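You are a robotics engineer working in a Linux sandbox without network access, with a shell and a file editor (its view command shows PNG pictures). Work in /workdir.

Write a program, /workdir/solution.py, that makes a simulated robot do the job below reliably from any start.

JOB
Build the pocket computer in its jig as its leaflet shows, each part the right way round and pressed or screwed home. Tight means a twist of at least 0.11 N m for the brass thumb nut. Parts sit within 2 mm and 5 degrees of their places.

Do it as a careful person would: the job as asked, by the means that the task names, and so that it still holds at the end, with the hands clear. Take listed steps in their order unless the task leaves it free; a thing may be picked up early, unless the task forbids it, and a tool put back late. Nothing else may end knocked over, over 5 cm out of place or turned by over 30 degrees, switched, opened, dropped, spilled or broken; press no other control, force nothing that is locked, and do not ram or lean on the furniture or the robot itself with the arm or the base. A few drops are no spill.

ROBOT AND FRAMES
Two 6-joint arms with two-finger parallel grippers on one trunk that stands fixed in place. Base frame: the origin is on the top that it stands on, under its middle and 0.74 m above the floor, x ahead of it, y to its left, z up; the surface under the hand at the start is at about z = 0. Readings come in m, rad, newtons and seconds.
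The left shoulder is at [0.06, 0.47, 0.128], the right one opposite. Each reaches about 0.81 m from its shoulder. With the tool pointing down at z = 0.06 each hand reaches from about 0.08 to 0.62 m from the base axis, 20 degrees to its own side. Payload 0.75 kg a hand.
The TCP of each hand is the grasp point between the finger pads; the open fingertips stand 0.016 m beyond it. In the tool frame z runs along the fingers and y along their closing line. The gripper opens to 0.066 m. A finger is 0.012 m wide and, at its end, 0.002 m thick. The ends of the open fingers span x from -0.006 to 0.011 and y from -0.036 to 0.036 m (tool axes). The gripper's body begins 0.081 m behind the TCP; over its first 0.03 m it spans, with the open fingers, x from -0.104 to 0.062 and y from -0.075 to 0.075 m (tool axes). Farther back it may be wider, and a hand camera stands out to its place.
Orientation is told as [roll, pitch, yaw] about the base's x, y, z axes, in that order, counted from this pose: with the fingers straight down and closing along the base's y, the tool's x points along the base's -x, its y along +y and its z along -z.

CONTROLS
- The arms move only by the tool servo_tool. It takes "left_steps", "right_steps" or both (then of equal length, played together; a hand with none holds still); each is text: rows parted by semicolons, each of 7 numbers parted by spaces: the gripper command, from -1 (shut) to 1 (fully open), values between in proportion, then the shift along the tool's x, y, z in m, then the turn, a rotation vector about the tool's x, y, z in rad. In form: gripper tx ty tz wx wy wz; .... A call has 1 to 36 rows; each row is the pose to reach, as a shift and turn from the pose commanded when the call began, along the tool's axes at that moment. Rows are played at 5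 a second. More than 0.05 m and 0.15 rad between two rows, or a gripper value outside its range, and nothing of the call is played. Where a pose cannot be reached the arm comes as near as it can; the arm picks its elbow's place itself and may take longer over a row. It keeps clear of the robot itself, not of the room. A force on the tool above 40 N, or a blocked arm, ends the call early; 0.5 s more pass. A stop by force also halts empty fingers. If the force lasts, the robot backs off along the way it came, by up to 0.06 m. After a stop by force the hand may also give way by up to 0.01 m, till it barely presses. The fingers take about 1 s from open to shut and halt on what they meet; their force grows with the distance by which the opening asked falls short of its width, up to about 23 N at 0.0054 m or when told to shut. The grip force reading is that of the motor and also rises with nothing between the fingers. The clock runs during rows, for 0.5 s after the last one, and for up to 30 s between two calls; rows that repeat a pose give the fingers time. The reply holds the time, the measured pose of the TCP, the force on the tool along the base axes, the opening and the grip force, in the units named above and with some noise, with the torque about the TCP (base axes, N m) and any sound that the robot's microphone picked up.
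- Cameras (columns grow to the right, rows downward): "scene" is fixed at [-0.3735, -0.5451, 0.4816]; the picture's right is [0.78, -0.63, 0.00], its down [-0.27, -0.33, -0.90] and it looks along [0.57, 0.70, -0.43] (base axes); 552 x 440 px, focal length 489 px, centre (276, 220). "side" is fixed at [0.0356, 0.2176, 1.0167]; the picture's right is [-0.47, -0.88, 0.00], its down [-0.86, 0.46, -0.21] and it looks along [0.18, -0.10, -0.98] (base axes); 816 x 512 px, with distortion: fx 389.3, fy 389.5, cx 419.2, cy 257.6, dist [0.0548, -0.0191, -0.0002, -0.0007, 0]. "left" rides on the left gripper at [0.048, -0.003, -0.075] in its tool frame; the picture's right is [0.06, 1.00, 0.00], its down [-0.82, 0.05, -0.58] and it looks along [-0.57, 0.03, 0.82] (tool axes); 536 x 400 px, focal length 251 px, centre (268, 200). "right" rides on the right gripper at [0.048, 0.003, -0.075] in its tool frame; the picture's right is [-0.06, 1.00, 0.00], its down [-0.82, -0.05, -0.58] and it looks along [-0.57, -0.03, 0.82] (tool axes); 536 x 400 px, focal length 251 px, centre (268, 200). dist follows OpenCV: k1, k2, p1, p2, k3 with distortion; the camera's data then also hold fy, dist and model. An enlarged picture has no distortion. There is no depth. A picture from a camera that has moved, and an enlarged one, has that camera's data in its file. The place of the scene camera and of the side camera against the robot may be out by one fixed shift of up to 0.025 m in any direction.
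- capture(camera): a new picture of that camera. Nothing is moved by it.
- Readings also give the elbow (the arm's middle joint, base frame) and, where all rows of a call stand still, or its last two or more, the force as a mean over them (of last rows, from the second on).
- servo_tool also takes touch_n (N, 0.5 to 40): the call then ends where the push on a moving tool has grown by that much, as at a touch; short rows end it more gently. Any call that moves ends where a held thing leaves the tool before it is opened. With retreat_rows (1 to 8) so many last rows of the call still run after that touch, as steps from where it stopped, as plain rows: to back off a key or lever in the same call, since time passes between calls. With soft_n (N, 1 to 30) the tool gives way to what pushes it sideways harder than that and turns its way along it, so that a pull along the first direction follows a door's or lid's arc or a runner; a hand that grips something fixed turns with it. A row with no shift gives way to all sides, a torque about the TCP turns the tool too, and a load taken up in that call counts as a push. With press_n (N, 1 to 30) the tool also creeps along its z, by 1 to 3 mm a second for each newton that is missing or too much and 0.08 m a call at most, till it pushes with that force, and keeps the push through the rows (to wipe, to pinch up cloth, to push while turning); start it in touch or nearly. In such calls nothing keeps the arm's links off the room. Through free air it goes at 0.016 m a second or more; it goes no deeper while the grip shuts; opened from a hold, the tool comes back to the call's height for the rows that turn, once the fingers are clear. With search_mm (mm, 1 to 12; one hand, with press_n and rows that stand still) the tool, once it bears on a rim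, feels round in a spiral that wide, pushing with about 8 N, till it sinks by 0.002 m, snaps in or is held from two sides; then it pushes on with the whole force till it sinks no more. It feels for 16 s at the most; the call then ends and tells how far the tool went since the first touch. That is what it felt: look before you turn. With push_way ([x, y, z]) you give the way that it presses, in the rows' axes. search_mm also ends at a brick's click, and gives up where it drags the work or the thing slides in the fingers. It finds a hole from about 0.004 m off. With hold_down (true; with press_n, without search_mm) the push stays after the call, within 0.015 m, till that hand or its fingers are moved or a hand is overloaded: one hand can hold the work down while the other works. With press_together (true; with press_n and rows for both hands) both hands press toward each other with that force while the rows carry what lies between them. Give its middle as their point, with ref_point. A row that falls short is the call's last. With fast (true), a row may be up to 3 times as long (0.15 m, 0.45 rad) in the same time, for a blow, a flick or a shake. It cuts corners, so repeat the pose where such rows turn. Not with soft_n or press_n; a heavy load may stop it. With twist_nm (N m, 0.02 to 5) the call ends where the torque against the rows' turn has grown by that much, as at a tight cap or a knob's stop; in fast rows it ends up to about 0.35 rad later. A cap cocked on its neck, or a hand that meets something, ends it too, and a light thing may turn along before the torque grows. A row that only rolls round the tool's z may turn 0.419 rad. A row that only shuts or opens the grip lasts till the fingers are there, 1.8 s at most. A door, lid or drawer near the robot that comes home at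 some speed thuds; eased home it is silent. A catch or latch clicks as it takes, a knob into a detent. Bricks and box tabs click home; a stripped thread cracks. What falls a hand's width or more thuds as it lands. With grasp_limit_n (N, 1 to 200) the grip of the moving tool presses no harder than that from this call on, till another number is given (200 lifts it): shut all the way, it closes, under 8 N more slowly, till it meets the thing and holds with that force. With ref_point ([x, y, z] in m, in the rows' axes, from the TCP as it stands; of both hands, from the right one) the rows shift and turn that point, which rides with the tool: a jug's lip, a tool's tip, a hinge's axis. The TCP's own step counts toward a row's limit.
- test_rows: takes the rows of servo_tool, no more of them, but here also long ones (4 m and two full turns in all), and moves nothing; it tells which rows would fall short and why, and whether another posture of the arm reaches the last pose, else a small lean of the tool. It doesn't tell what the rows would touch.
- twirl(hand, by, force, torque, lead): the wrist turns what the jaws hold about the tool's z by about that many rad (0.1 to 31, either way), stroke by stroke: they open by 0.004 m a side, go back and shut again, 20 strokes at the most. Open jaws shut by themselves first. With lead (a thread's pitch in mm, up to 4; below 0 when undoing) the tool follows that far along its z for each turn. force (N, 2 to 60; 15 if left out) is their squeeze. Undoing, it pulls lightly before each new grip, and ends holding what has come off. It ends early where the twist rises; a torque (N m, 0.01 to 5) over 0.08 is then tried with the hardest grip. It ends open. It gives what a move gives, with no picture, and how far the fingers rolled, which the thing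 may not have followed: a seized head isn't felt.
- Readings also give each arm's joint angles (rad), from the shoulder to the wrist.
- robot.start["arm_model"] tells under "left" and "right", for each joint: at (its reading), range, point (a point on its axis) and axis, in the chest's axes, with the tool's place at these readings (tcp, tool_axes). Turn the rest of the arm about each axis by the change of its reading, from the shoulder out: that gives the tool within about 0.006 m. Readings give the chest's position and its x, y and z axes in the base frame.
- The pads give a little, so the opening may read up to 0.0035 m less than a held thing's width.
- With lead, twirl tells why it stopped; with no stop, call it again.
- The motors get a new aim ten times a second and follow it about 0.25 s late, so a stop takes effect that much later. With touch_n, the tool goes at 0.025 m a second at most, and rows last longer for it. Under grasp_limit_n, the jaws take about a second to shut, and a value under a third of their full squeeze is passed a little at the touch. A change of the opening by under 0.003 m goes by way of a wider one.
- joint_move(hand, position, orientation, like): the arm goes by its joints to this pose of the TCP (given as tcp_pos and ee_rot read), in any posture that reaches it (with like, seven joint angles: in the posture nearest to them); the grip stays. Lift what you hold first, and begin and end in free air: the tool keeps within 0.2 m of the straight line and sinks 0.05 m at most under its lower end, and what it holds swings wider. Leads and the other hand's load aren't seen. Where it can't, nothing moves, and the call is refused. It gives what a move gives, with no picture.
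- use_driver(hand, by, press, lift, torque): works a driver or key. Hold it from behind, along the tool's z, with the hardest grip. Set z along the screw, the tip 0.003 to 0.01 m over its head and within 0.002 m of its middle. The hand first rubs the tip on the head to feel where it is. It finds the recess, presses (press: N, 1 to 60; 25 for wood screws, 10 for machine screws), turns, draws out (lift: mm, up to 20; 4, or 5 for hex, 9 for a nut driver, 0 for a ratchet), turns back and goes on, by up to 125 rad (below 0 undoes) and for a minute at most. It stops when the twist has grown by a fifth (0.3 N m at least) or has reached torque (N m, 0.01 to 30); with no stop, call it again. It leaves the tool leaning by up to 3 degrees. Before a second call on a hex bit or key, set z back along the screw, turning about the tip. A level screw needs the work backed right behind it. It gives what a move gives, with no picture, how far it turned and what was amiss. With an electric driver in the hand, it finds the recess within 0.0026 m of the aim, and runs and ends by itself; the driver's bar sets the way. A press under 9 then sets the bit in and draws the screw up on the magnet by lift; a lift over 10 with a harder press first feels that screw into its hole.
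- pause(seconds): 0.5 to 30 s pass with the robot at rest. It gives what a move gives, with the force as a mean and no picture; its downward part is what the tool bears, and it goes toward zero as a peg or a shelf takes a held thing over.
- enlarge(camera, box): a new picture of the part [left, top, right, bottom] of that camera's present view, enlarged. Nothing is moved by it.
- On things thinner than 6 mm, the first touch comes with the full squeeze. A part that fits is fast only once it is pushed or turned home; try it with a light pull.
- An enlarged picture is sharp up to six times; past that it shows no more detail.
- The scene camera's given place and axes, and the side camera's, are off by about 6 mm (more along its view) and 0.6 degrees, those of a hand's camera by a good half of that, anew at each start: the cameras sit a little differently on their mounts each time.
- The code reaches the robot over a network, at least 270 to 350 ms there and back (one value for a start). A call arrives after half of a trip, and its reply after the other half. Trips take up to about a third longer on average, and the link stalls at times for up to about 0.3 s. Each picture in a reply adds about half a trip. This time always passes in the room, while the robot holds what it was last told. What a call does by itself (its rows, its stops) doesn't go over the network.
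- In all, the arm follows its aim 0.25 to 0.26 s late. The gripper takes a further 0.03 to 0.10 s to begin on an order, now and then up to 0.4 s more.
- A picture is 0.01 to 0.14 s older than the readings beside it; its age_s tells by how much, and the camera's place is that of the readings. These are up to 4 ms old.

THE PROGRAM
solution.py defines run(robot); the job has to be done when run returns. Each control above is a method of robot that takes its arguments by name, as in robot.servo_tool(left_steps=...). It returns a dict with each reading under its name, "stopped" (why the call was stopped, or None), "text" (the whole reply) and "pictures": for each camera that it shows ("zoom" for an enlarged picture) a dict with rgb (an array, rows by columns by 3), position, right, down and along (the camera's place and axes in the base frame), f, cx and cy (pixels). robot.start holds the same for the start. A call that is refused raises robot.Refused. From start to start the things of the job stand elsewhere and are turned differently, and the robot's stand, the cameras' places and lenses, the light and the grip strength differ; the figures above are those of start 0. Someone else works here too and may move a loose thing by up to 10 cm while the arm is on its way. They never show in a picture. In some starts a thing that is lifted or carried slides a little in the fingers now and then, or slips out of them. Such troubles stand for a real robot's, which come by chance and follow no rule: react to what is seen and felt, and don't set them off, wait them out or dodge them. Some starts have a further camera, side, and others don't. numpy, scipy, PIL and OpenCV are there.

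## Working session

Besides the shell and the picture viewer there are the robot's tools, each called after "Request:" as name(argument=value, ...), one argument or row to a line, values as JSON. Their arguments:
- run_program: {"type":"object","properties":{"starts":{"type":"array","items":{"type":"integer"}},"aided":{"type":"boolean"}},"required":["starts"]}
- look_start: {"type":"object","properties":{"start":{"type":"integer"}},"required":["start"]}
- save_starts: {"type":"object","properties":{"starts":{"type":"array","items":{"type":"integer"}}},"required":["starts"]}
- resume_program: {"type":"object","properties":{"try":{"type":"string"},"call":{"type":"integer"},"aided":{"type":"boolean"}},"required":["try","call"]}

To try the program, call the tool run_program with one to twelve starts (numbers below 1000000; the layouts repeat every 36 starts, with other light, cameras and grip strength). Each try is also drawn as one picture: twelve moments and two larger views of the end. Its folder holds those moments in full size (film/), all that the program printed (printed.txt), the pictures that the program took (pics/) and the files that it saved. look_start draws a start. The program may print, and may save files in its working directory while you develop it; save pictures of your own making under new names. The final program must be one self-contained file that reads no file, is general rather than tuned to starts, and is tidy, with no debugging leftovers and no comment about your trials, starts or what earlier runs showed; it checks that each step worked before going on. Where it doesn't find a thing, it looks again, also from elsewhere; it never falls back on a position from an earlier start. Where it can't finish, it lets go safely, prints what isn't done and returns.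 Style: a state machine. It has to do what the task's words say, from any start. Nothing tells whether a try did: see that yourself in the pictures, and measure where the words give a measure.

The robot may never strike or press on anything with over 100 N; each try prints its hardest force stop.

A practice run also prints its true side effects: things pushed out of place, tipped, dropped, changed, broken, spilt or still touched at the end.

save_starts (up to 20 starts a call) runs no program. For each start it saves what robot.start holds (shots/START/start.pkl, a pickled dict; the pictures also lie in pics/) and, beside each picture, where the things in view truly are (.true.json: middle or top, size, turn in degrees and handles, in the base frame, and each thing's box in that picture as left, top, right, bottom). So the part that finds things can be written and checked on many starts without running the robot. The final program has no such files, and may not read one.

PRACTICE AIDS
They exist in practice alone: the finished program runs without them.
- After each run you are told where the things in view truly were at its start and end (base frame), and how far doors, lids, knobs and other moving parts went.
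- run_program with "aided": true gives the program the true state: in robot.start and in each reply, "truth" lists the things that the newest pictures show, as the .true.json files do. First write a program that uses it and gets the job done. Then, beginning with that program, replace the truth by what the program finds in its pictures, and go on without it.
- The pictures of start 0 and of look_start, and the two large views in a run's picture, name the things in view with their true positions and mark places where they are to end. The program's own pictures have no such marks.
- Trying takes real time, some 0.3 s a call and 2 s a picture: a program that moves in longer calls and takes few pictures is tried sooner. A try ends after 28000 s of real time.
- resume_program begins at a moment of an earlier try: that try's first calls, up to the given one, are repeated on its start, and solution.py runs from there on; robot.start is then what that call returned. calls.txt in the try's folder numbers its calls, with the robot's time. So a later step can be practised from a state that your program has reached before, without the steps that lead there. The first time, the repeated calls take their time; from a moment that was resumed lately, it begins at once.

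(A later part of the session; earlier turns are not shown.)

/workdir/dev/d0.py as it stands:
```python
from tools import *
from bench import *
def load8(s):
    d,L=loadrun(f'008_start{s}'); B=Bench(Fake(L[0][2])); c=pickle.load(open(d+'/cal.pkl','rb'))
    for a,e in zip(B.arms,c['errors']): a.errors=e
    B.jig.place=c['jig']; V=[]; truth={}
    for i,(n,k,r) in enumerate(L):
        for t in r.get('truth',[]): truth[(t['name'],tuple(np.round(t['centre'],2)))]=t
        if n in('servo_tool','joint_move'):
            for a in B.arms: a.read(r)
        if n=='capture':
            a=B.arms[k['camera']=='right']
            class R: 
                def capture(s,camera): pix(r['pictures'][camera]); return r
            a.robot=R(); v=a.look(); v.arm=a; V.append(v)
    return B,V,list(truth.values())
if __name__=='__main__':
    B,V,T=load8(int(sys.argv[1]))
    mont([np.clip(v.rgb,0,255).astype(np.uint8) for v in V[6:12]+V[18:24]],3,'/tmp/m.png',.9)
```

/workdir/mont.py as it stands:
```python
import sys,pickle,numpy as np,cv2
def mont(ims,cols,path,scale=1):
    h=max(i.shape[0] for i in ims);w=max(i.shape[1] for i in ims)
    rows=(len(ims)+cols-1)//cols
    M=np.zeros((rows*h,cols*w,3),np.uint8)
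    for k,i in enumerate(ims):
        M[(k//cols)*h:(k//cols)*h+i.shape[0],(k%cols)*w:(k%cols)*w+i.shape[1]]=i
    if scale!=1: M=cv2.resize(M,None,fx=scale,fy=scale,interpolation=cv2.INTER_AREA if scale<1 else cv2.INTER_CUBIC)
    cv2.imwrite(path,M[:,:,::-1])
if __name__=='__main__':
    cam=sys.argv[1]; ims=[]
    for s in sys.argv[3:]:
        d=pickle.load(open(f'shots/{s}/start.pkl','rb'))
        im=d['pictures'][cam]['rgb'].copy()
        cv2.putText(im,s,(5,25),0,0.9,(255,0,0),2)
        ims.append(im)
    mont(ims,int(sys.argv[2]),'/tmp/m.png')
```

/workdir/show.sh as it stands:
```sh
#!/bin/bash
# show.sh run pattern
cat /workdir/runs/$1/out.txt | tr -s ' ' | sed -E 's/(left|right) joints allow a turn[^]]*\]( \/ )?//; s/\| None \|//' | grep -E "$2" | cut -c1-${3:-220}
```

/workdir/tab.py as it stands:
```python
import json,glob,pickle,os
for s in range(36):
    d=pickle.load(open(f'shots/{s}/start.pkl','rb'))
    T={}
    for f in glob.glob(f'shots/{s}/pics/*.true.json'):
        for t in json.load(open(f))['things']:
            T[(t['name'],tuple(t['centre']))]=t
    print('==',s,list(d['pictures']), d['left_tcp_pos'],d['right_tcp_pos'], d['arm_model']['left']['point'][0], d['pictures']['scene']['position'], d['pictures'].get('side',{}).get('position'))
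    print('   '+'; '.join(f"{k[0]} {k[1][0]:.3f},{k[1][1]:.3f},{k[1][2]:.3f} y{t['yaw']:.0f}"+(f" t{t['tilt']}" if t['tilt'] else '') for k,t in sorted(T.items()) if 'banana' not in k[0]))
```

View /workdir/start0/pics/000_side.png

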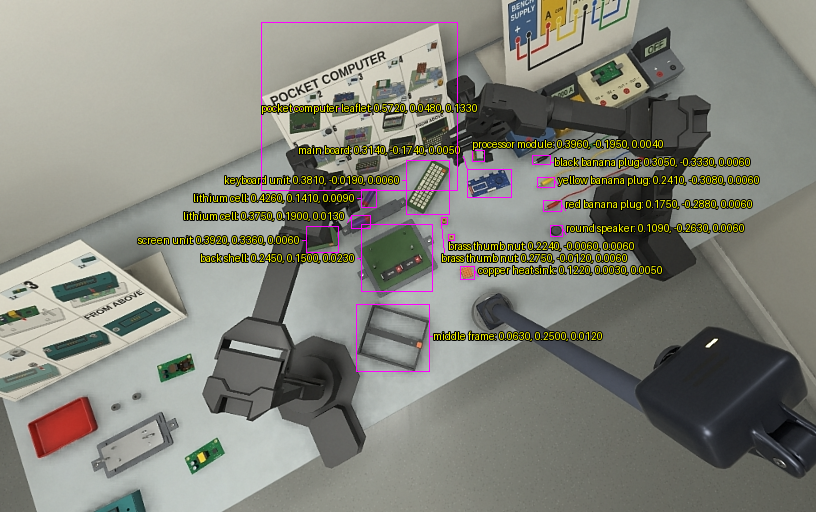

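```bash
cd /workdir && cat dev/base.py dev/tools.py dev/d6.py; python3 tab.py 2>/dev/null | head -50; ls runs; cat solution.py; ls runs/010_start1 runs/010_start1/ck; cat runs/010_start1/calls.txt | head -20
```

```text
import numpy as np, cv2, time, pickle
from scipy.spatial.transform import Rotation as Rot
R0=np.diag([-1.,1,-1])
def Rof(e): return Rot.from_euler('xyz',e).as_matrix()@R0
def eof(R): return Rot.from_matrix(R@R0).as_euler('xyz')
def T_(R,p):
    T=np.eye(4);T[:3,:3]=R;T[:3,3]=p;return T
def rv(w): return Rot.from_rotvec(w).as_matrix()
def lg(R): return Rot.from_matrix(R).as_rotvec()
inv=np.linalg.inv
class Log:
    """wraps robot; logs every call (pictures without pixels; they lie in pics/NNN_cam.png)"""
    def __init__(s,robot):
        s.robot=robot; s.log=[('start',{},robot.start)]; s.start=robot.start; s.Refused=robot.Refused; s.tag=None
    def __getattr__(s,n):
        def f(**k):
            try: r=getattr(s.robot,n)(**k)
            except s.Refused as e:
                s.log.append((n,dict(k,tag=s.tag),dict(refused=str(e)))); raise
            c=dict(r); c['pictures']={a:{x:y for x,y in p.items() if x!='rgb'} for a,p in (r.get('pictures') or {}).items()}
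            s.log.append((n,dict(k,tag=s.tag),c)); return r
        return f
    def save(s): pickle.dump(s.log,open('log.pkl','wb'))
import sys,pickle,time
sys.path.insert(0,'/workdir')
from vision import *
from mont import mont
def camT(p): 
    U,_,V=np.linalg.svd(np.c_[p['right'],p['down'],p['along']]); return pose(U@V,p['position'])
def load(run):
    import glob
    return pickle.load(open(glob.glob(f'/workdir/runs/{run:03d}_*/log.pkl')[0],'rb'))
def groups(L):
    G=[]
    for i,(n,k,r) in enumerate(L):
        if n=='capture':
            p=r['pictures'][k['camera']]; w=table_colour(p['rgb'])
            G.append(dict(i=i,tag=k['tag'],hand=k['camera'],T=camT(p),views=[View(p,w)],white=w,pics=[p]))
        if n=='enlarge' and G:
            G[-1]['views'].append(View(r['pictures']['zoom'],G[-1]['white'])); G[-1]['pics'].append(r['pictures']['zoom'])
    return G
def draw(view,bodies,scale=1,others=(),colour=None):
    im=np.clip(view.rgb,0,255).astype(np.uint8)
    if scale!=1: im=cv2.resize(im,None,fx=scale,fy=scale,interpolation=cv2.INTER_CUBIC)
    for k,(s,T) in enumerate(bodies):
        o=Outline(view,s,T,[b for j,b in enumerate(bodies) if j!=k]+list(others),spacing=4/scale**.5,most=3000)
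        if len(o.points)<1: continue
        off,tr=o.offsets(T,3)
        for p,a,t in zip((view.project(apply(T,o.points))+.5)*scale-.5,off,tr):
            c=(0,255,0) if t>.2 and abs(a)<.9 else (255,255,0) if t>.2 else (255,0,255)
            x,y=int(round(p[0])),int(round(p[1]))
            if 0<=x<im.shape[1] and 0<=y<im.shape[0]: im[y,x]=c
            if scale>1.4: cv2.circle(im,(x,y),1,c,-1)
    return im
def ortho(view,T,z,x0,x1,y0,y1,res,grid=10,plane='xy'):
    xs=np.arange(x0,x1,1/res); ys=np.arange(y1,y0,-1/res)
    X,Y=np.meshgrid(xs,ys); Z=np.full_like(X,z)
    P={'xy':(X,Y,Z),'xz':(X,Z,Y),'yz':(Z,X,Y)}[plane]
    px=view.project(apply(T,np.stack(P,-1)*MM)).astype(np.float32)
    im=np.clip(cv2.remap(view.rgb,px[...,0],px[...,1],cv2.INTER_CUBIC),0,255).astype(np.uint8)
    im=np.ascontiguousarray(im); ov=im.copy()
    for x in np.arange(math.ceil(x0/grid)*grid,x1,grid):
        u=int(round((x-x0)*res)); ov[:,u:u+1]=(0,255,255); cv2.putText(im,f'{x:g}',(u+1,10),0,.35,(255,255,0)); cv2.putText(ov,f'{x:g}',(u+1,10),0,.35,(255,255,0))
    for y in np.arange(math.ceil(y0/grid)*grid,y1,grid):
        v=int(round((y1-y)*res)); ov[v:v+1]=(0,255,255); cv2.putText(im,f'{y:g}',(0,v-1),0,.35,(255,255,0)); cv2.putText(ov,f'{y:g}',(0,v-1),0,.35,(255,255,0))
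    return cv2.addWeighted(im,.7,ov,.3,0)
def save(im,path='/tmp/m.png'): cv2.imwrite(path,im[:,:,::-1])
def camcov(place,mm,deg,omm=0.01,odeg=0.01):
    A=adjoint(inv(place)); return A@spread(mm,deg)@A.T+spread(omm,odeg)
np.set_printoptions(precision=2,suppress=True,linewidth=170)
def ps(T):
    s=pose_step(T); return np.r_[s[:3]/MM,s[3:]/DEG]
import glob,os
class Fake:
    def __init__(s,start): s.start=start
def loadrun(d):
    """log with pixels restored"""
    d=glob.glob('/workdir/runs/'+d)[0]
    L=pickle.load(open(d+'/log.pkl','rb'))
    fs=sorted([f for f in glob.glob(d+'/pics/*.png') if not os.path.basename(f).startswith('000')],key=lambda f:int(os.path.basename(f).split('_')[0]))
    ps_=[p for n,k,r in L[1:] for p in r.get('pictures',{}).values()]
    for p,f in zip(ps_,fs): p['file']=f
    return d,L
def pix(p):
    if 'rgb' not in p: p['rgb']=cv2.imread(p['file'])[:,:,::-1].copy()
    return p
import d0,json
from d0 import *
from planner import *
def truthbench(s):
    d=pickle.load(open(f'/workdir/shots/{s}/start.pkl','rb')); T={}
    for f in glob.glob(f'/workdir/shots/{s}/pics/*.true.json'):
        for t in json.load(open(f))['things']: T[(t['name'],tuple(t['centre']))]=t
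    T=list(T.values()); B=Planner(Fake(d))
    sh=[t for t in T if t['name']=='back shell']
    B.jig.place=flat_pose(*(sh[0]['centre'][:2] if sh else (.245 if s!=14 else .195,0)),0,-90*DEG)
    lf=[t for t in T if t['name']=='pocket computer leaflet']
    B.leaflet.place=flat_pose(*lf[0]['centre'][:2],0,lf[0]['yaw']*DEG)@flat_pose(0,-.0995) if lf else B.jig.place@flat_pose(0,.22)
    for p in B.parts:
        t=[t for t in T if t['name']==p.name and not t.get('used')]
        if t: t[0]['used']=1; p.place=flat_pose(*t[0]['centre'][:2],max(t[0]['centre'][2]-.009,0)*('cell' in p.name),t[0]['yaw']*DEG)
    return B
class Wide(View):
    def __init__(s):
        im=np.full((400,400,3),180,np.uint8); View.__init__(s,dict(rgb=im,f=1000,cx=200,cy=200),np.array([180.]*3)); s.place=pose(np.diag([1.,-1,-1]),(.25,0,3))
if __name__=='__main__':
  for s in map(int,sys.argv[1:]):
    B=truthbench(s); t0=time.time(); o=[]
    for p in B.parts:
        if p.place is None: o.append('?'); continue
        txt=p.name.split()[-1][:4]+':'
        for k in range(3):
            try: m=B.plan(p,[Wide()])
            except Setback as e: txt+='FAIL'; break
            txt+=m.arm.hand[0].upper()+(f'{m.hold.tilt}' if m.hold.tilt else '')+(f'[{m.cost:.1f}]' if m.cost>1.5 else '')
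            if np.allclose(m.target,B.seat_of(p)): break
            p.place=m.target; txt+=f'>({m.target[0,3]:.2f},{m.target[1,3]:.2f})'
        p.built_in=p.seat; o.append(txt)
    print(s,B.jig.place[:2,3],' '.join(o),f'{time.time()-t0:.0f}s',flush=True)
== 0 ['scene', 'right', 'left', 'side'] [0.3402, 0.2429, 0.2111] [0.3359, -0.1026, 0.209] [0.06, 0.47, -0.048] [-0.3735 -0.5451  0.4816] [0.0356 0.2176 1.0167]
   back shell 0.245,0.150,0.023 y-90; brass thumb nut 0.224,-0.006,0.006 y151; brass thumb nut 0.275,-0.012,0.006 y-44; copper heat sink 0.122,0.003,0.005 y-98; keyboard unit 0.381,-0.019,0.006 y123; lithium cell 0.375,0.190,0.013 y-90; lithium cell 0.426,0.141,0.009 y124; main board 0.314,-0.174,0.005 y-98; middle frame 0.063,0.250,0.012 y-134; pocket computer leaflet 0.572,0.048,0.133 y-92; processor module 0.396,-0.195,0.004 y-115; round speaker 0.109,-0.263,0.006 y160; screen unit 0.392,0.336,0.006 y-105
== 1 ['scene', 'right', 'left', 'side'] [0.2872, -0.0059, 0.2085] [0.2812, -0.2156, 0.3127] [0.06, 0.47, -0.048] [-0.4176 -0.6489  0.4787] [-0.0389 -0.0202  1.0497]
   back shell 0.245,0.000,0.023 y-90; brass thumb nut 0.088,-0.240,0.006 y-28; brass thumb nut 0.255,-0.143,0.006 y117; copper heat sink 0.272,-0.199,0.005 y-78; keyboard unit 0.268,-0.347,0.006 y-166; lithium cell 0.034,0.116,0.009 y-16; lithium cell 0.473,0.243,0.009 y81; main board 0.186,-0.184,0.005 y-106; middle frame 0.207,0.267,0.012 y-87; pocket computer leaflet 0.567,-0.011,0.133 y-88; processor module -0.004,-0.191,0.004 y65; round speaker -0.007,-0.100,0.006 y32; screen unit 0.373,0.201,0.006 y-90
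== 2 ['scene', 'right', 'left', 'side'] [0.3468, 0.0635, 0.2087] [0.3789, -0.3516, 0.2532] [0.06, 0.47, -0.048] [0.3222 0.8263 0.3866] [-0.3511  0.5703  0.5984]
   back shell 0.245,0.000,0.023 y-90; brass thumb nut 0.197,-0.357,0.006 y-173; brass thumb nut 0.247,-0.153,0.006 y-115; copper heat sink 0.064,-0.201,0.005 y-141; keyboard unit 0.360,-0.197,0.006 y71; lithium cell 0.228,0.203,0.009 y134; lithium cell 0.286,0.139,0.009 y149; main board 0.106,-0.092,0.005 y-68; middle frame 0.114,0.259,0.012 y88; pocket computer leaflet 0.554,-0.045,0.133 y-88; processor module 0.223,-0.224,0.004 y-87; round speaker 0.418,-0.327,0.006 y104; screen unit 0.380,0.247,0.006 y-73
== 3 ['scene', 'right', 'left', 'side'] [0.3746, 0.1845, 0.2101] [0.2735, -0.0901, 0.2615] [0.06, 0.47, -0.048] [-0.3405  1.5248  0.7649] [-0.2369  0.0435  1.3559]
   back shell 0.245,0.100,0.023 y-90; brass thumb nut 0.141,-0.300,0.006 y130; brass thumb nut 0.155,0.015,0.006 y-68; copper heat sink 0.427,0.017,0.005 y-149; keyboard unit 0.355,-0.108,0.006 y-68; lithium cell 0.152,-0.040,0.009 y-33; lithium cell 0.354,0.183,0.011 y-19 t8; main board 0.131,-0.161,0.005 y-19; middle frame 0.229,0.319,0.012 y7; pocket computer leaflet 0.560,0.154,0.133 y-90; processor module 0.227,-0.255,0.004 y98; round speaker 0.236,-0.187,0.006 y71; screen unit 0.404,0.386,0.006 y87
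== 4 ['scene', 'right', 'left', 'side'] [0.3474, 0.0543, 0.2089] [0.2733, -0.2251, 0.316] [0.06, 0.47, -0.048] [0.0381 0.7971 0.4323] [0.0458 0.2865 0.9871]
   back shell 0.245,0.000,0.023 y-90; brass thumb nut 0.267,-0.138,0.006 y3; brass thumb nut 0.347,-0.053,0.006 y-33; copper heat sink 0.437,-0.221,0.005 y-58; keyboard unit 0.366,-0.194,0.006 y-93; lithium cell 0.439,0.051,0.009 y-74; lithium cell 0.520,0.255,0.009 y30; main board 0.115,-0.191,0.005 y-13; middle frame 0.168,0.192,0.012 y-81; pocket computer leaflet 0.574,0.002,0.133 y-89; processor module 0.163,-0.341,0.004 y-159; round speaker 0.175,-0.114,0.006 y-158; screen unit 0.376,0.224,0.006 y-82
== 5 ['scene', 'right', 'left', 'side'] [0.2873, -0.0034, 0.2079] [0.3558, -0.4396, 0.2921] [0.06, 0.47, -0.048] [-0.4075  0.5705  0.3484] [ 0.0622 -0.2157  1.0287]
   back shell 0.245,0.000,0.023 y-90; brass thumb nut 0.197,-0.260,0.006 y-19; brass thumb nut 0.331,-0.161,0.006 y-101; copper heat sink 0.026,-0.203,0.005 y-73; keyboard unit 0.372,-0.318,0.006 y106; lithium cell 0.288,-0.246,0.009 y-88; lithium cell 0.445,-0.036,0.009 y-76 t3; main board 0.153,-0.163,0.005 y-15; middle frame 0.169,0.242,0.012 y95; pocket computer leaflet 0.557,-0.079,0.133 y-85; processor module 0.271,-0.167,0.004 y-100; round speaker 0.242,-0.248,0.006 y8; screen unit 0.401,0.267,0.006 y61
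== 6 ['scene', 'right', 'left', 'side'] [0.351, 0.025, 0.2083] [0.4032, -0.3085, 0.2439] [0.06, 0.47, -0.048] [ 0.5158 -0.8099  0.3517] [-0.2396 -0.0055  1.3846]
   back shell 0.245,0.000,0.023 y-90; brass thumb nut 0.054,-0.181,0.006 y16; brass thumb nut 0.347,-0.352,0.006 y-89; copper heat sink 0.213,-0.207,0.005 y112; keyboard unit 0.407,-0.276,0.006 y-4; lithium cell 0.292,0.196,0.009 y-102; lithium cell 0.374,0.060,0.014 y112 t3; main board 0.122,-0.100,0.005 y-74; middle frame 0.167,0.277,0.012 y-119; pocket computer leaflet 0.552,0.036,0.133 y-90; processor module 0.017,-0.124,0.004 y77; round speaker 0.384,-0.144,0.006 y110; screen unit 0.381,0.269,0.006 y-102
== 7 ['scene', 'right', 'left', 'side'] [0.3967, 0.4715, 0.2919] [0.2995, -0.3452, 0.2992] [0.06, 0.47, -0.048] [-0.2982 -0.7626  0.4529] [-0.1005  0.3168  1.0548]
   brass thumb nut 0.231,-0.398,0.006 y-145; brass thumb nut 0.353,-0.151,0.006 y57; copper heat sink 0.085,-0.103,0.005 y42; dock leaflet 0.448,0.745,0.133 y-90; keyboard unit 0.480,-0.240,0.006 y-106; lithium cell 0.249,-0.171,0.009 y-55; lithium cell 0.398,-0.043,0.012 y-2 t8; main board 0.037,-0.196,0.005 y-154; middle frame 0.132,0.224,0.012 y63; processor module 0.092,-0.041,0.004 y112; round speaker 0.308,-0.143,0.006 y-58; scorched board 0.250,0.605,0.008 y-97; screen unit 0.378,0.204,0.006 y-94
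== 8 ['scene', 'right', 'left', 'side'] [0.3963, 0.4695, 0.2908] [0.2786, -0.3742, 0.2975] [0.06, 0.47, -0.048] [0.4518 0.9865 0.3411] [-0.1878  0.5081  0.9528]
   brass thumb nut 0.235,-0.376,0.006 y172; brass thumb nut 0.315,-0.267,0.006 y146; copper heat sink 0.127,-0.357,0.005 y53; dock leaflet 0.448,0.745,0.133 y-90; keyboard unit 0.478,-0.330,0.006 y158; lithium cell 0.109,-0.050,0.009 y-116; lithium cell 0.325,-0.182,0.009 y70; main board 0.229,-0.209,0.005 y-68; middle frame 0.123,0.229,0.012 y-132; processor module 0.344,0.140,0.004 y-20; round speaker 0.118,-0.287,0.006 y127; scorched board 0.250,0.605,0.008 y-97; screen unit 0.333,0.303,0.006 y-91
== 9 ['scene', 'right', 'left', 'side'] [0.3514, 0.0256, 0.2086] [0.3284, -0.3249, 0.2616] [0.06, 0.47, -0.048] [ 0.046  -0.8604  0.4381] [ 0.0352 -0.1089  1.0674]
   back shell 0.245,0.000,0.023 y-90; brass thumb nut 0.230,-0.325,0.006 y-96; brass thumb nut 0.255,-0.284,0.006 y170; copper heat sink 0.428,-0.159,0.005 y-91; keyboard unit 0.329,-0.194,0.006 y105; lithium cell 0.375,-0.040,0.013 y-90; lithium cell 0.421,-0.219,0.009 y-121; main board 0.057,-0.163,0.005 y61; middle frame 0.263,0.263,0.012 y-58; pocket computer leaflet 0.567,-0.070,0.133 y-91; processor module 0.243,-0.231,0.004 y112; round speaker 0.395,-0.349,0.006 y146; screen unit 0.435,0.255,0.006 y60
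== 10 ['scene', 'right', 'left', 'side'] [0.2877, -0.0051, 0.2082] [0.3433, -0.3473, 0.2523] [0.06, 0.47, -0.048] [ 0.2749 -0.9221  0.3228] [-0.1592 -0.0222  1.011 ]
   back shell 0.245,0.000,0.023 y-90; brass thumb nut 0.234,-0.402,0.006 y-105; brass thumb nut 0.304,-0.263,0.006 y169; copper heat sink 0.308,-0.398,0.005 y-5; keyboard unit 0.406,-0.225,0.006 y-77; lithium cell 0.118,0.073,0.009 y-20; lithium cell 0.395,0.084,0.011 y26 t45; main board 0.263,-0.191,0.005 y169; middle frame 0.195,0.252,0.012 y61; pocket computer leaflet 0.581,-0.077,0.133 y-88; processor module 0.212,-0.360,0.004 y-173; round speaker 0.110,-0.222,0.006 y12; screen unit 0.500,0.257,0.006 y-92
== 11 ['scene', 'right', 'left', 'side'] [0.3941, 0.4714, 0.2018] [0.302, -0.2903, 0.3106] [0.06, 0.47, -0.048] [ 0.4851 -0.7285  0.4683] [-0.0869 -0.1537  1.0282]
   brass thumb nut 0.263,-0.338,0.006 y-153; brass thumb nut 0.420,-0.104,0.006 y109; copper heat sink 0.089,-0.266,0.005 y69; dock leaflet 0.449,0.745,0.133 y-90; keyboard unit 0.378,-0.231,0.006 y96; lithium cell 0.395,0.113,0.009 y-17; lithium cell 0.427,0.040,0.009 y-126; main board 0.060,-0.175,0.005 y148; middle frame 0.196,0.237,0.012 y-157; processor module 0.212,-0.331,0.004 y85; round speaker 0.176,-0.212,0.006 y-57; scorched board 0.250,0.605,0.008 y-97; screen unit 0.383,0.229,0.006 y-72
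== 12 ['scene', 'right', 'left', 'side'] [0.343, 0.078, 0.209] [0.3273, -0.2602, 0.2643] [0.06, 0.47, -0.048] [0.014  0.8432 0.3975] [-0.2901 -0.1316  1.37  ]
   back shell 0.245,0.000,0.023 y-90; brass thumb nut 0.066,-0.055,0.006 y-101; brass thumb nut 0.305,-0.179,0.006 y162; copper heat sink 0.274,-0.121,0.005 y155; keyboard unit 0.373,-0.195,0.006 y-89; lithium cell 0.103,-0.009,0.009 y-16; lithium cell 0.422,-0.052,0.009 y2; main board 0.079,-0.225,0.005 y-163; middle frame 0.226,0.235,0.012 y-145; pocket computer leaflet 0.572,0.026,0.133 y-92; processor module 0.456,-0.277,0.004 y180; round speaker 0.421,-0.395,0.006 y162; screen unit 0.387,0.241,0.006 y-86
== 13 ['scene', 'right', 'left', 'side'] [0.3422, 0.0846, 0.2092] [0.2897, -0.2031, 0.284] [0.06, 0.47, -0.048] [ 0.4384 -0.8316  0.3021] [0.0291 0.0109 1.0221]
   back shell 0.245,0.000,0.023 y-90; brass thumb nut 0.184,-0.262,0.006 y175; brass thumb nut 0.305,-0.126,0.006 y33; copper heat sink 0.074,-0.283,0.005 y-37; keyboard unit 0.389,-0.220,0.006 y-103; lithium cell 0.418,-0.054,0.009 y-128; lithium cell 0.419,0.326,0.009 y-73; main board 0.208,-0.177,0.005 y-98; middle frame 0.198,0.270,0.012 y-16; pocket computer leaflet 0.566,-0.006,0.133 y-88; processor module 0.331,-0.349,0.004 y152; round speaker 0.110,-0.201,0.006 y-8; screen unit 0.365,0.201,0.006 y102
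== 14 ['scene', 'right', 'left', 'side'] [0.3953, 0.4687, 0.243] [0.3341, -0.3652, 0.2504] [0.06, 0.47, -0.048] [-0.5568  0.724   0.4463] [-0.0668 -0.0794  1.1287]
   brass thumb nut 0.162,-0.361,0.006 y177; brass thumb nut 0.254,-0.246,0.006 y-138; copper heat sink 0.359,-0.143,0.005 y-86; dock leaflet 0.399,0.745,0.133 y-90; keyboard unit 0.361,-0.270,0.006 y-132; lithium cell 0.224,-0.172,0.009 y104; lithium cell 0.288,-0.089,0.009 y-91; main board 0.058,-0.152,0.005 y-107; middle frame -0.005,0.203,0.012 y34; processor module 0.082,-0.285,0.004 y-102; round speaker 0.175,-0.296,0.006 y144; scorched board 0.200,0.605,0.008 y-97; screen unit 0.295,0.261,0.006 y-60
== 15 ['scene', 'right', 'left', 'side'] [0.3961, 0.4684, 0.2924] [0.332, -0.3849, 0.2983] [0.06, 0.47, -0.048] [-0.7749  0.9413  0.3854] [-0.1226 -0.0424  1.4693]
   brass thumb nut 0.193,-0.311,0.006 y-20; brass thumb nut 0.448,-0.144,0.006 y52; copper heat sink 0.322,-0.306,0.005 y29; dock leaflet 0.449,0.745,0.133 y-90; keyboard unit 0.440,-0.335,0.006 y179; lithium cell 0.128,-0.035,0.009 y149; lithium cell 0.367,-0.104,0.011 y114 t6; main board 0.082,-0.275,0.005 y-119; middle frame 0.140,0.269,0.012 y-24; processor module 0.205,-0.192,0.004 y42; round speaker 0.186,-0.358,0.006 y158; scorched board 0.250,0.605,0.008 y-97; screen unit 0.396,0.189,0.006 y-98
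== 16 ['scene', 'right', 'left', 'side'] [0.2873, 0.0079, 0.2086] [0.3537, -0.3336, 0.2856] [0.06, 0.47, -0.048] [ 0.3908 -0.8602  0.4612] [ 0.0565 -0.1639  1.0688]
   back shell 0.245,0.000,0.023 y-90; brass thumb nut 0.046,-0.144,0.006 y-133; brass thumb nut 0.259,-0.137,0.006 y0; copper heat sink 0.357,-0.184,0.005 y-162; keyboard unit 0.448,-0.261,0.006 y-11; lithium cell 0.116,0.034,0.009 y-18; lithium cell 0.283,0.147,0.009 y-98; main board 0.125,-0.161,0.005 y-107; middle frame 0.142,0.261,0.012 y153; pocket computer leaflet 0.587,0.022,0.133 y-90; processor module 0.435,0.040,0.004 y24; round speaker 0.275,-0.398,0.006 y-21; screen unit 0.404,0.242,0.006 y-106
== 17 ['scene', 'right', 'left', 'side'] [0.3418, 0.0855, 0.2094] [0.3015, -0.1855, 0.2987] [0.06, 0.47, -0.048] [ 0.359  -0.8159  0.3757] [-0.1727 -0.1212  1.3654]
   back shell 0.245,0.000,0.023 y-90; brass thumb nut 0.182,-0.198,0.006 y62; brass thumb nut 0.299,-0.363,0.006 y22; copper heat sink 0.176,-0.135,0.005 y29; keyboard unit 0.381,-0.190,0.006 y-91; lithium cell 0.289,0.186,0.009 y-131; lithium cell 0.373,-0.050,0.013 y-76 t16; main board 0.002,-0.146,0.005 y-59; middle frame 0.115,0.270,0.012 y-134; pocket computer leaflet 0.562,0.058,0.133 y-90; processor module 0.112,-0.203,0.004 y-42; round speaker 0.170,-0.285,0.006 y16; screen unit 0.384,0.213,0.006 y-92
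== 18 ['scene', 'right', 'left', 'side'] [0.2869, 0.0142, 0.2087] [0.3414, -0.3206, 0.2519] [0.06, 0.47, -0.048] [ 0.5106 -0.7686  0.3432] [ 0.0299 -0.3324  0.9551]
   back shell 0.245,0.000,0.023 y-90; brass thumb nut 0.103,-0.182,0.006 y28; brass thumb nut 0.129,-0.084,0.006 y117; copper heat sink 0.360,-0.307,0.005 y-173; keyboard unit 0.338,-0.194,0.006 y45; lithium cell 0.375,0.000,0.013 y-92 t21; lithium cell 0.430,-0.018,0.009 y-118; main board 0.162,-0.215,0.005 y-92; middle frame 0.082,0.230,0.012 y0; pocket computer leaflet 0.563,-0.057,0.133 y-91; processor module 0.254,-0.332,0.004 y-41; round speaker 0.145,-0.371,0.006 y125; screen unit 0.328,0.254,0.006 y-107
== 19 ['scene', 'right', 'left', 'side'] [0.3511, 0.0323, 0.2086] [0.3093, -0.282, 0.2905] [0.06, 0.47, -0.048] [-0.3532 -0.4996  0.4712] [-0.0191  0.0228  0.9877]
   back shell 0.245,0.000,0.023 y-90; brass thumb nut 0.274,-0.241,0.006 y126; brass thumb nut 0.450,-0.218,0.006 y152; copper heat sink 0.003,-0.221,0.005 y-47; keyboard unit 0.367,-0.207,0.006 y-85; lithium cell 0.431,0.046,0.009 y153; lithium cell 0.436,-0.031,0.009 y-90 t85; main board 0.185,-0.183,0.005 y-30; middle frame 0.205,0.302,0.012 y75; pocket computer leaflet 0.582,-0.027,0.133 y-92; processor module 0.109,0.112,0.004 y-55; round speaker 0.140,-0.270,0.006 y-40; screen unit 0.396,0.242,0.006 y97
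== 20 ['scene', 'right', 'left', 'side'] [0.2872, -0.01, 0.2079] [0.3997, -0.4338, 0.2788] [0.06, 0.47, -0.048] [ 0.1096 -0.853   0.5142] [-0.1254 -0.1664  0.9913]
   back shell 0.245,0.000,0.023 y-90; brass thumb nut 0.179,-0.274,0.006 y-46; brass thumb nut 0.227,-0.303,0.006 y-100; copper heat sink 0.231,-0.212,0.005 y-158; keyboard unit 0.297,-0.205,0.006 y-90; lithium cell 0.385,-0.242,0.009 y-111; lithium cell 0.437,-0.070,0.009 y-140 t33; main board 0.136,-0.165,0.005 y-14; middle frame 0.143,0.239,0.012 y140; pocket computer leaflet 0.562,-0.067,0.133 y-87; processor module 0.309,0.119,0.004 y138; round speaker 0.134,-0.285,0.006 y-32; screen unit 0.376,0.253,0.006 y-83
== 21 ['scene', 'right', 'left', 'side'] [0.3517, 0.0246, 0.2081] [0.3035, -0.2885, 0.3366] [0.06, 0.47, -0.048] [ 0.4929 -0.8301  0.3748] [ 0.0423 -0.2     1.0534]
   back shell 0.245,0.000,0.023 y-90; brass thumb nut 0.139,-0.229,0.006 y-57; brass thumb nut 0.303,-0.115,0.006 y-47; copper heat sink 0.279,0.126,0.005 y-8; keyboard unit 0.371,-0.248,0.006 y-81; lithium cell 0.122,0.004,0.009 y87; lithium cell 0.432,-0.066,0.009 y157; main board 0.084,-0.309,0.005 y160; middle frame 0.148,0.271,0.012 y-40; pocket computer leaflet 0.578,0.039,0.133 y-89; processor module 0.537,-0.225,0.004 y69; round speaker 0.227,-0.149,0.006 y-162; screen unit 0.385,0.291,0.006 y-129
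== 22 ['scene', 'right', 'left', 'side'] [0.2873, -0.0079, 0.2079] [0.3934, -0.3396, 0.2676] [0.06, 0.47, -0.048] [-0.2984 -0.655   0.5073] [ 0.0435 -0.0934  1.0376]
   back shell 0.245,0.000,0.023 y-90; brass thumb nut 0.101,-0.238,0.006 y-37; brass thumb nut 0.196,-0.145,0.006 y-124; copper heat sink 0.049,-0.102,0.005 y-161; keyboard unit 0.388,-0.362,0.006 y6; lithium cell 0.234,-0.255,0.009 y-1; lithium cell 0.402,-0.179,0.009 y99; main board 0.298,-0.155,0.005 y4; middle frame 0.214,0.241,0.012 y18; pocket computer leaflet 0.565,0.081,0.133 y-86; processor module 0.496,-0.237,0.004 y136; round speaker 0.118,-0.105,0.006 y17; screen unit 0.386,0.203,0.006 y99
== 23 ['scene', 'right', 'left', 'side'] [0.3946, 0.4713, 0.2024] [0.3415, -0.363, 0.3253] [0.06, 0.47, -0.048] [ 0.0694 -0.7983  0.409 ] [-0.0727  0.2594  1.0088]
   brass thumb nut 0.176,-0.331,0.006 y-86; brass thumb nut 0.425,-0.098,0.006 y16; copper heat sink 0.273,-0.303,0.005 y57; dock leaflet 0.448,0.745,0.133 y-90; keyboard unit 0.372,-0.201,0.006 y-158; lithium cell 0.134,0.013,0.009 y105; lithium cell 0.375,-0.040,0.013 y-90; main board 0.123,-0.188,0.005 y-19; middle frame 0.167,0.211,0.012 y139; processor module 0.100,-0.274,0.004 y34; round speaker 0.098,-0.102,0.006 y80; scorched board 0.250,0.605,0.008 y-97; screen unit 0.380,0.201,0.006 y83
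== 24 ['scene', 'right', 'left', 'side'] [0.3953, 0.4704, 0.2631] [0.2624, -0.3725, 0.2711] [0.06, 0.47, -0.048] [-0.3656 -0.5837  0.5453] [ 0.0125 -0.0474  1.0696]
   brass thumb nut 0.294,-0.334,0.006 y-4; brass thumb nut 0.421,-0.080,0.006 y140; copper heat sink 0.378,-0.345,0.005 y173; dock leaflet 0.448,0.745,0.133 y-90; keyboard unit 0.388,-0.203,0.006 y-112; lithium cell 0.281,-0.168,0.009 y146; lithium cell 0.412,0.000,0.011 y32 t6; main board 0.099,-0.151,0.005 y-159; middle frame 0.150,0.275,0.012 y96; processor module 0.234,-0.312,0.004 y30; round speaker 0.148,-0.290,0.006 y-81; scorched board 0.250,0.605,0.008 y-97; screen unit 0.430,0.300,0.006 y31
003_start7
004_start7
005_start7
006_start7
007_start13
007_start26
007_start7
008_start0
008_start1
008_start14
008_start21
008_start30
008_start4
009_start0
010_start1
010_start13
011_start1
import sys; sys.path.insert(0,'/workdir/dev')
from base import Log
from bench import *
def run(robot):
    robot=Log(robot); B=Bench(robot)
    try:
        for a in B.arms: a.rebase()
        a=B.arms[1]; a.grip=-1; B.travel(a,a.solve(upright(.12,-.02,.1,0.)) if 0 else a.solve(upright(.245,-.02,.1,0.))); q=a.posture; c=q+a.bias(q); F=lambda c:a.chain.forward(c)[0]
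        def jm(c):
            T=F(c); a.read(robot.joint_move(hand='right',position=T[:3,3].tolist(),like=np.insert(c,2,0).tolist(),orientation=Rotation.from_matrix(T[:3,:3]@TOOL_DOWN).as_euler('xyz').tolist())); a.command=T
        robot.tag='stair'
        for k in range(3): jm(c)
        for k in range(10): c=c+np.array([1,0,0,1,1,1])*1.5e-3; jm(c)
        for k in range(10): c=c-np.array([1,0,0,1,1,1])*1.5e-3; jm(c)
        for j in (1,2):
            for s,n in ((1,7),(-1,14),(1,7)):
                for k in range(n): c=c+np.eye(6)[j]*s*3e-3; jm(c)
        robot.tag='go'
        B.travel(a,a.solve(upright(.36,-.11,.08,0.))); a.glide([a.solve(upright(.36,-.11,.024,0.))]); q=a.posture; c=q+a.bias(q)
        robot.tag='press'
        for k in range(14): c=c+np.eye(6)[1]*5e-3; jm(c)
        for k in range(6): c=c+np.eye(6)[2]*5e-3; jm(c)
        for k in range(6): c=c-np.eye(6)[2]*5e-3; jm(c)
        for k in range(14): c=c-np.eye(6)[1]*5e-3; jm(c)
    finally: robot.save()
runs/010_start1:
calls.txt
ck
film
film.png
log.pkl
out.txt
ov
pics
printed.txt
solution.py

runs/010_start1/ck:
106.pkl
118.pkl
133.pkl
145.pkl
160.pkl
172.pkl
201.pkl
213.pkl
52.pkl
73.pkl
85.pkl
1 1.0 s joint_move
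2 2.0 s joint_move
3 5.1 s servo_tool
4 7.5 s servo_tool
5 7.8 s capture
6 11.7 s servo_tool
7 12.0 s capture
8 16.4 s servo_tool
9 16.7 s capture
10 20.9 s servo_tool
11 21.2 s capture
12 26.0 s servo_tool
13 26.4 s capture
14 31.0 s servo_tool
15 31.3 s capture
16 35.7 s servo_tool
17 36.0 s capture
18 38.9 s servo_tool
19 39.2 s capture
20 42.0 s servo_tool
```

```bash
cd /workdir && ls *.png 2>/dev/null; ls runs/003_start7/pics runs/004_start7/pics runs/005_start7/pics | head -80; ./show.sh 010_start1 'down|press|open|seated|CHECK|hover' 200
```

```text
runs/003_start7/pics:
000_left.json
000_left.png
000_right.json
000_right.png
000_scene.json
000_scene.png
000_side.json
000_side.png
001_zoom.json
001_zoom.png
002_zoom.json
002_zoom.png
003_zoom.json
003_zoom.png
004_zoom.json
004_zoom.png
005_zoom.json
005_zoom.png
006_zoom.json
006_zoom.png
007_zoom.json
007_zoom.png
008_zoom.json
008_zoom.png
009_zoom.json
009_zoom.png
010_zoom.json
010_zoom.png
011_zoom.json
011_zoom.png
012_zoom.json
012_zoom.png
014_zoom.json
014_zoom.png
015_zoom.json
015_zoom.png

runs/004_start7/pics:
000_left.json
000_left.png
000_right.json
000_right.png
000_scene.json
000_scene.png
000_side.json
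000_side.png
008_left.json
008_left.png

runs/005_start7/pics:
000_left.json
000_left.png
000_right.json
000_right.png
000_scene.json
000_scene.png
000_side.json
000_side.png
#52 CHECKPOINT main board 
#73 hover F [-1.1 -2.1 -1.2] M [0.1 0.02 0.08] w 49.10   
#73 CHECKPOINT hover main board 
#74 down F [-3.1 -6.6 -1.9] M [ 0.06 -0.15 0. ] w 49.10   
#76 press 6 F [-0.11 -0.64 7.14] M [-0.24 0.18 0.04] w 49.10   
#78 press 15 F [-0.53 -1.2 15.83] M [-0.51 0.4 0.01] w 49.10   
#80 open F [ 0.24 0.02 12.06] M [-0.26 0.37 0.02] w 55.20   
#85 seated 0.98 [s0.88 n272 l0.00 v0.00 f0.0] [-0.27 0.25 0.28 0.59 0.17 -0.28] o022
#85 CHECKPOINT processor module 
#106 hover F [-3.7 -8.7 -1.6] M [ 0.04 -0.06 0.01] w 42.80   
#106 CHECKPOINT hover processor module 
#107 down F [-1.9 -4.2 0.8] M [-0.05 0.01 0.1 ] w 42.80   
#109 press 6 F [1.3 3.73 7.89] M [-0.19 0.01 0.05] w 42.80   
#111 press 15 F [ 0.51 2.95 15.52] M [-0.52 0.14 0.02] w 42.80   
#113 open F [-2.25 -2.89 11.07] M [-0.08 0.05 -0.08] w 48.70   
#118 seated 0.87 [s0.72 n93 l0.00 v0.00 f0.0] [-5.29 -0.26 1.37 0.09 0.35 0.3 ] o045
#118 CHECKPOINT copper heat sink 
#133 hover F [ 0.9 3.1 -0.5] M [ 0.06 -0.04 0.02] w 27.30   
#133 CHECKPOINT hover copper heat sink 
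#134 down F [-1.5 -3.1 0. ] M [ 0.07 -0.09 -0.08] w 27.30   
#136 press 6 F [0.59 2.03 6.43] M [ 0.2 -0.04 -0.02] w 27.30   
#138 press 15 F [-0.53 0.74 15.09] M [-0.02 0.12 -0.05] w 27.30  heard: snap 
#140 open F [-1.25 1.16 10.23] M [-0.04 0. -0.07] w 33.00   
#145 seated 0.92 [s0.81 n126 l0.00 v0.00 f0.0] [ 0.08 -0.6 -0.25 -0.33 -1.05 0.18] o064
#145 CHECKPOINT round speaker 
#160 hover F [-0.2 -0.5 -2.4] M [0.07 0.03 0.07] w 26.50   
#160 CHECKPOINT hover round speaker 
#161 down F [ 2. 3.8 -0.3] M [-0.11 -0.02 0.03] w 26.50   
#163 press 6 F [0.12 0.8 7.69] M [-0.24 0.14 -0.04] w 26.50   
#165 press 15 F [-1.83 -2.57 16.61] M [-0.43 0.27 -0.06] w 26.50   
#167 open F [-0.91 -0.85 12.7 ] M [-0.33 0.21 -0.01] w 33.80   
#172 seated 0.85 [s0.79 n39 l0.00 v0.00 f0.0] [ 0.36 0.18 0.49 0.45 -0.05 0.04] o083
#172 CHECKPOINT lithium cell 
#201 hover F [-0.9 4.4 -1.9] M [-0.08 -0.06 0. ] w 16.80   
#201 CHECKPOINT hover lithium cell 
#202 down F [-3. 5.1 2.1] M [-0.15 0.01 0.06] w 16.80   
#204 press 6 F [-2.42 8.8 7.76] M [-0.16 -0.01 0.03] w 16.80  heard: snap 
#206 press 15 F [-2.73 12.64 15.36] M [ 0.02 0.07 -0.03] w 16.80   
#208 open F [-1.88 7.43 12.08] M [0.22 0.09 0.1 ] w 22.30   
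#213 seated 0.85 [s0.95 n21 l0.00 v0.00 f0.0] [-0.28 0.12 0.36 -0.04 -0.05 -0.22] o112
#213 CHECKPOINT lithium cell 
```

```bash
cd /workdir && ls runs/003_start7/ runs/004_start7 runs/005_start7; python3 - <<'E'
import cv2,glob,sys
sys.path.insert(0,'/workdir')
from mont import mont
fs=sorted(glob.glob('runs/003_start7/pics/*zoom.png'))
ims=[]
for f in fs:
    im=cv2.imread(f)[:,:,::-1].copy(); cv2.putText(im,f[-12:-9],(5,25),0,.9,(255,0,0),2); ims.append(cv2.resize(im,(330,260)))
mont(ims,5,'/tmp/m.png',1)
E
```

```text
runs/003_start7/:
calls.txt
film
film.png
pics
printed.txt
solution.py

runs/004_start7:
calls.txt
film
film.png
pics
printed.txt
solution.py

runs/005_start7:
calls.txt
film
film.png
log.pkl
pics
printed.txt
solution.py
```

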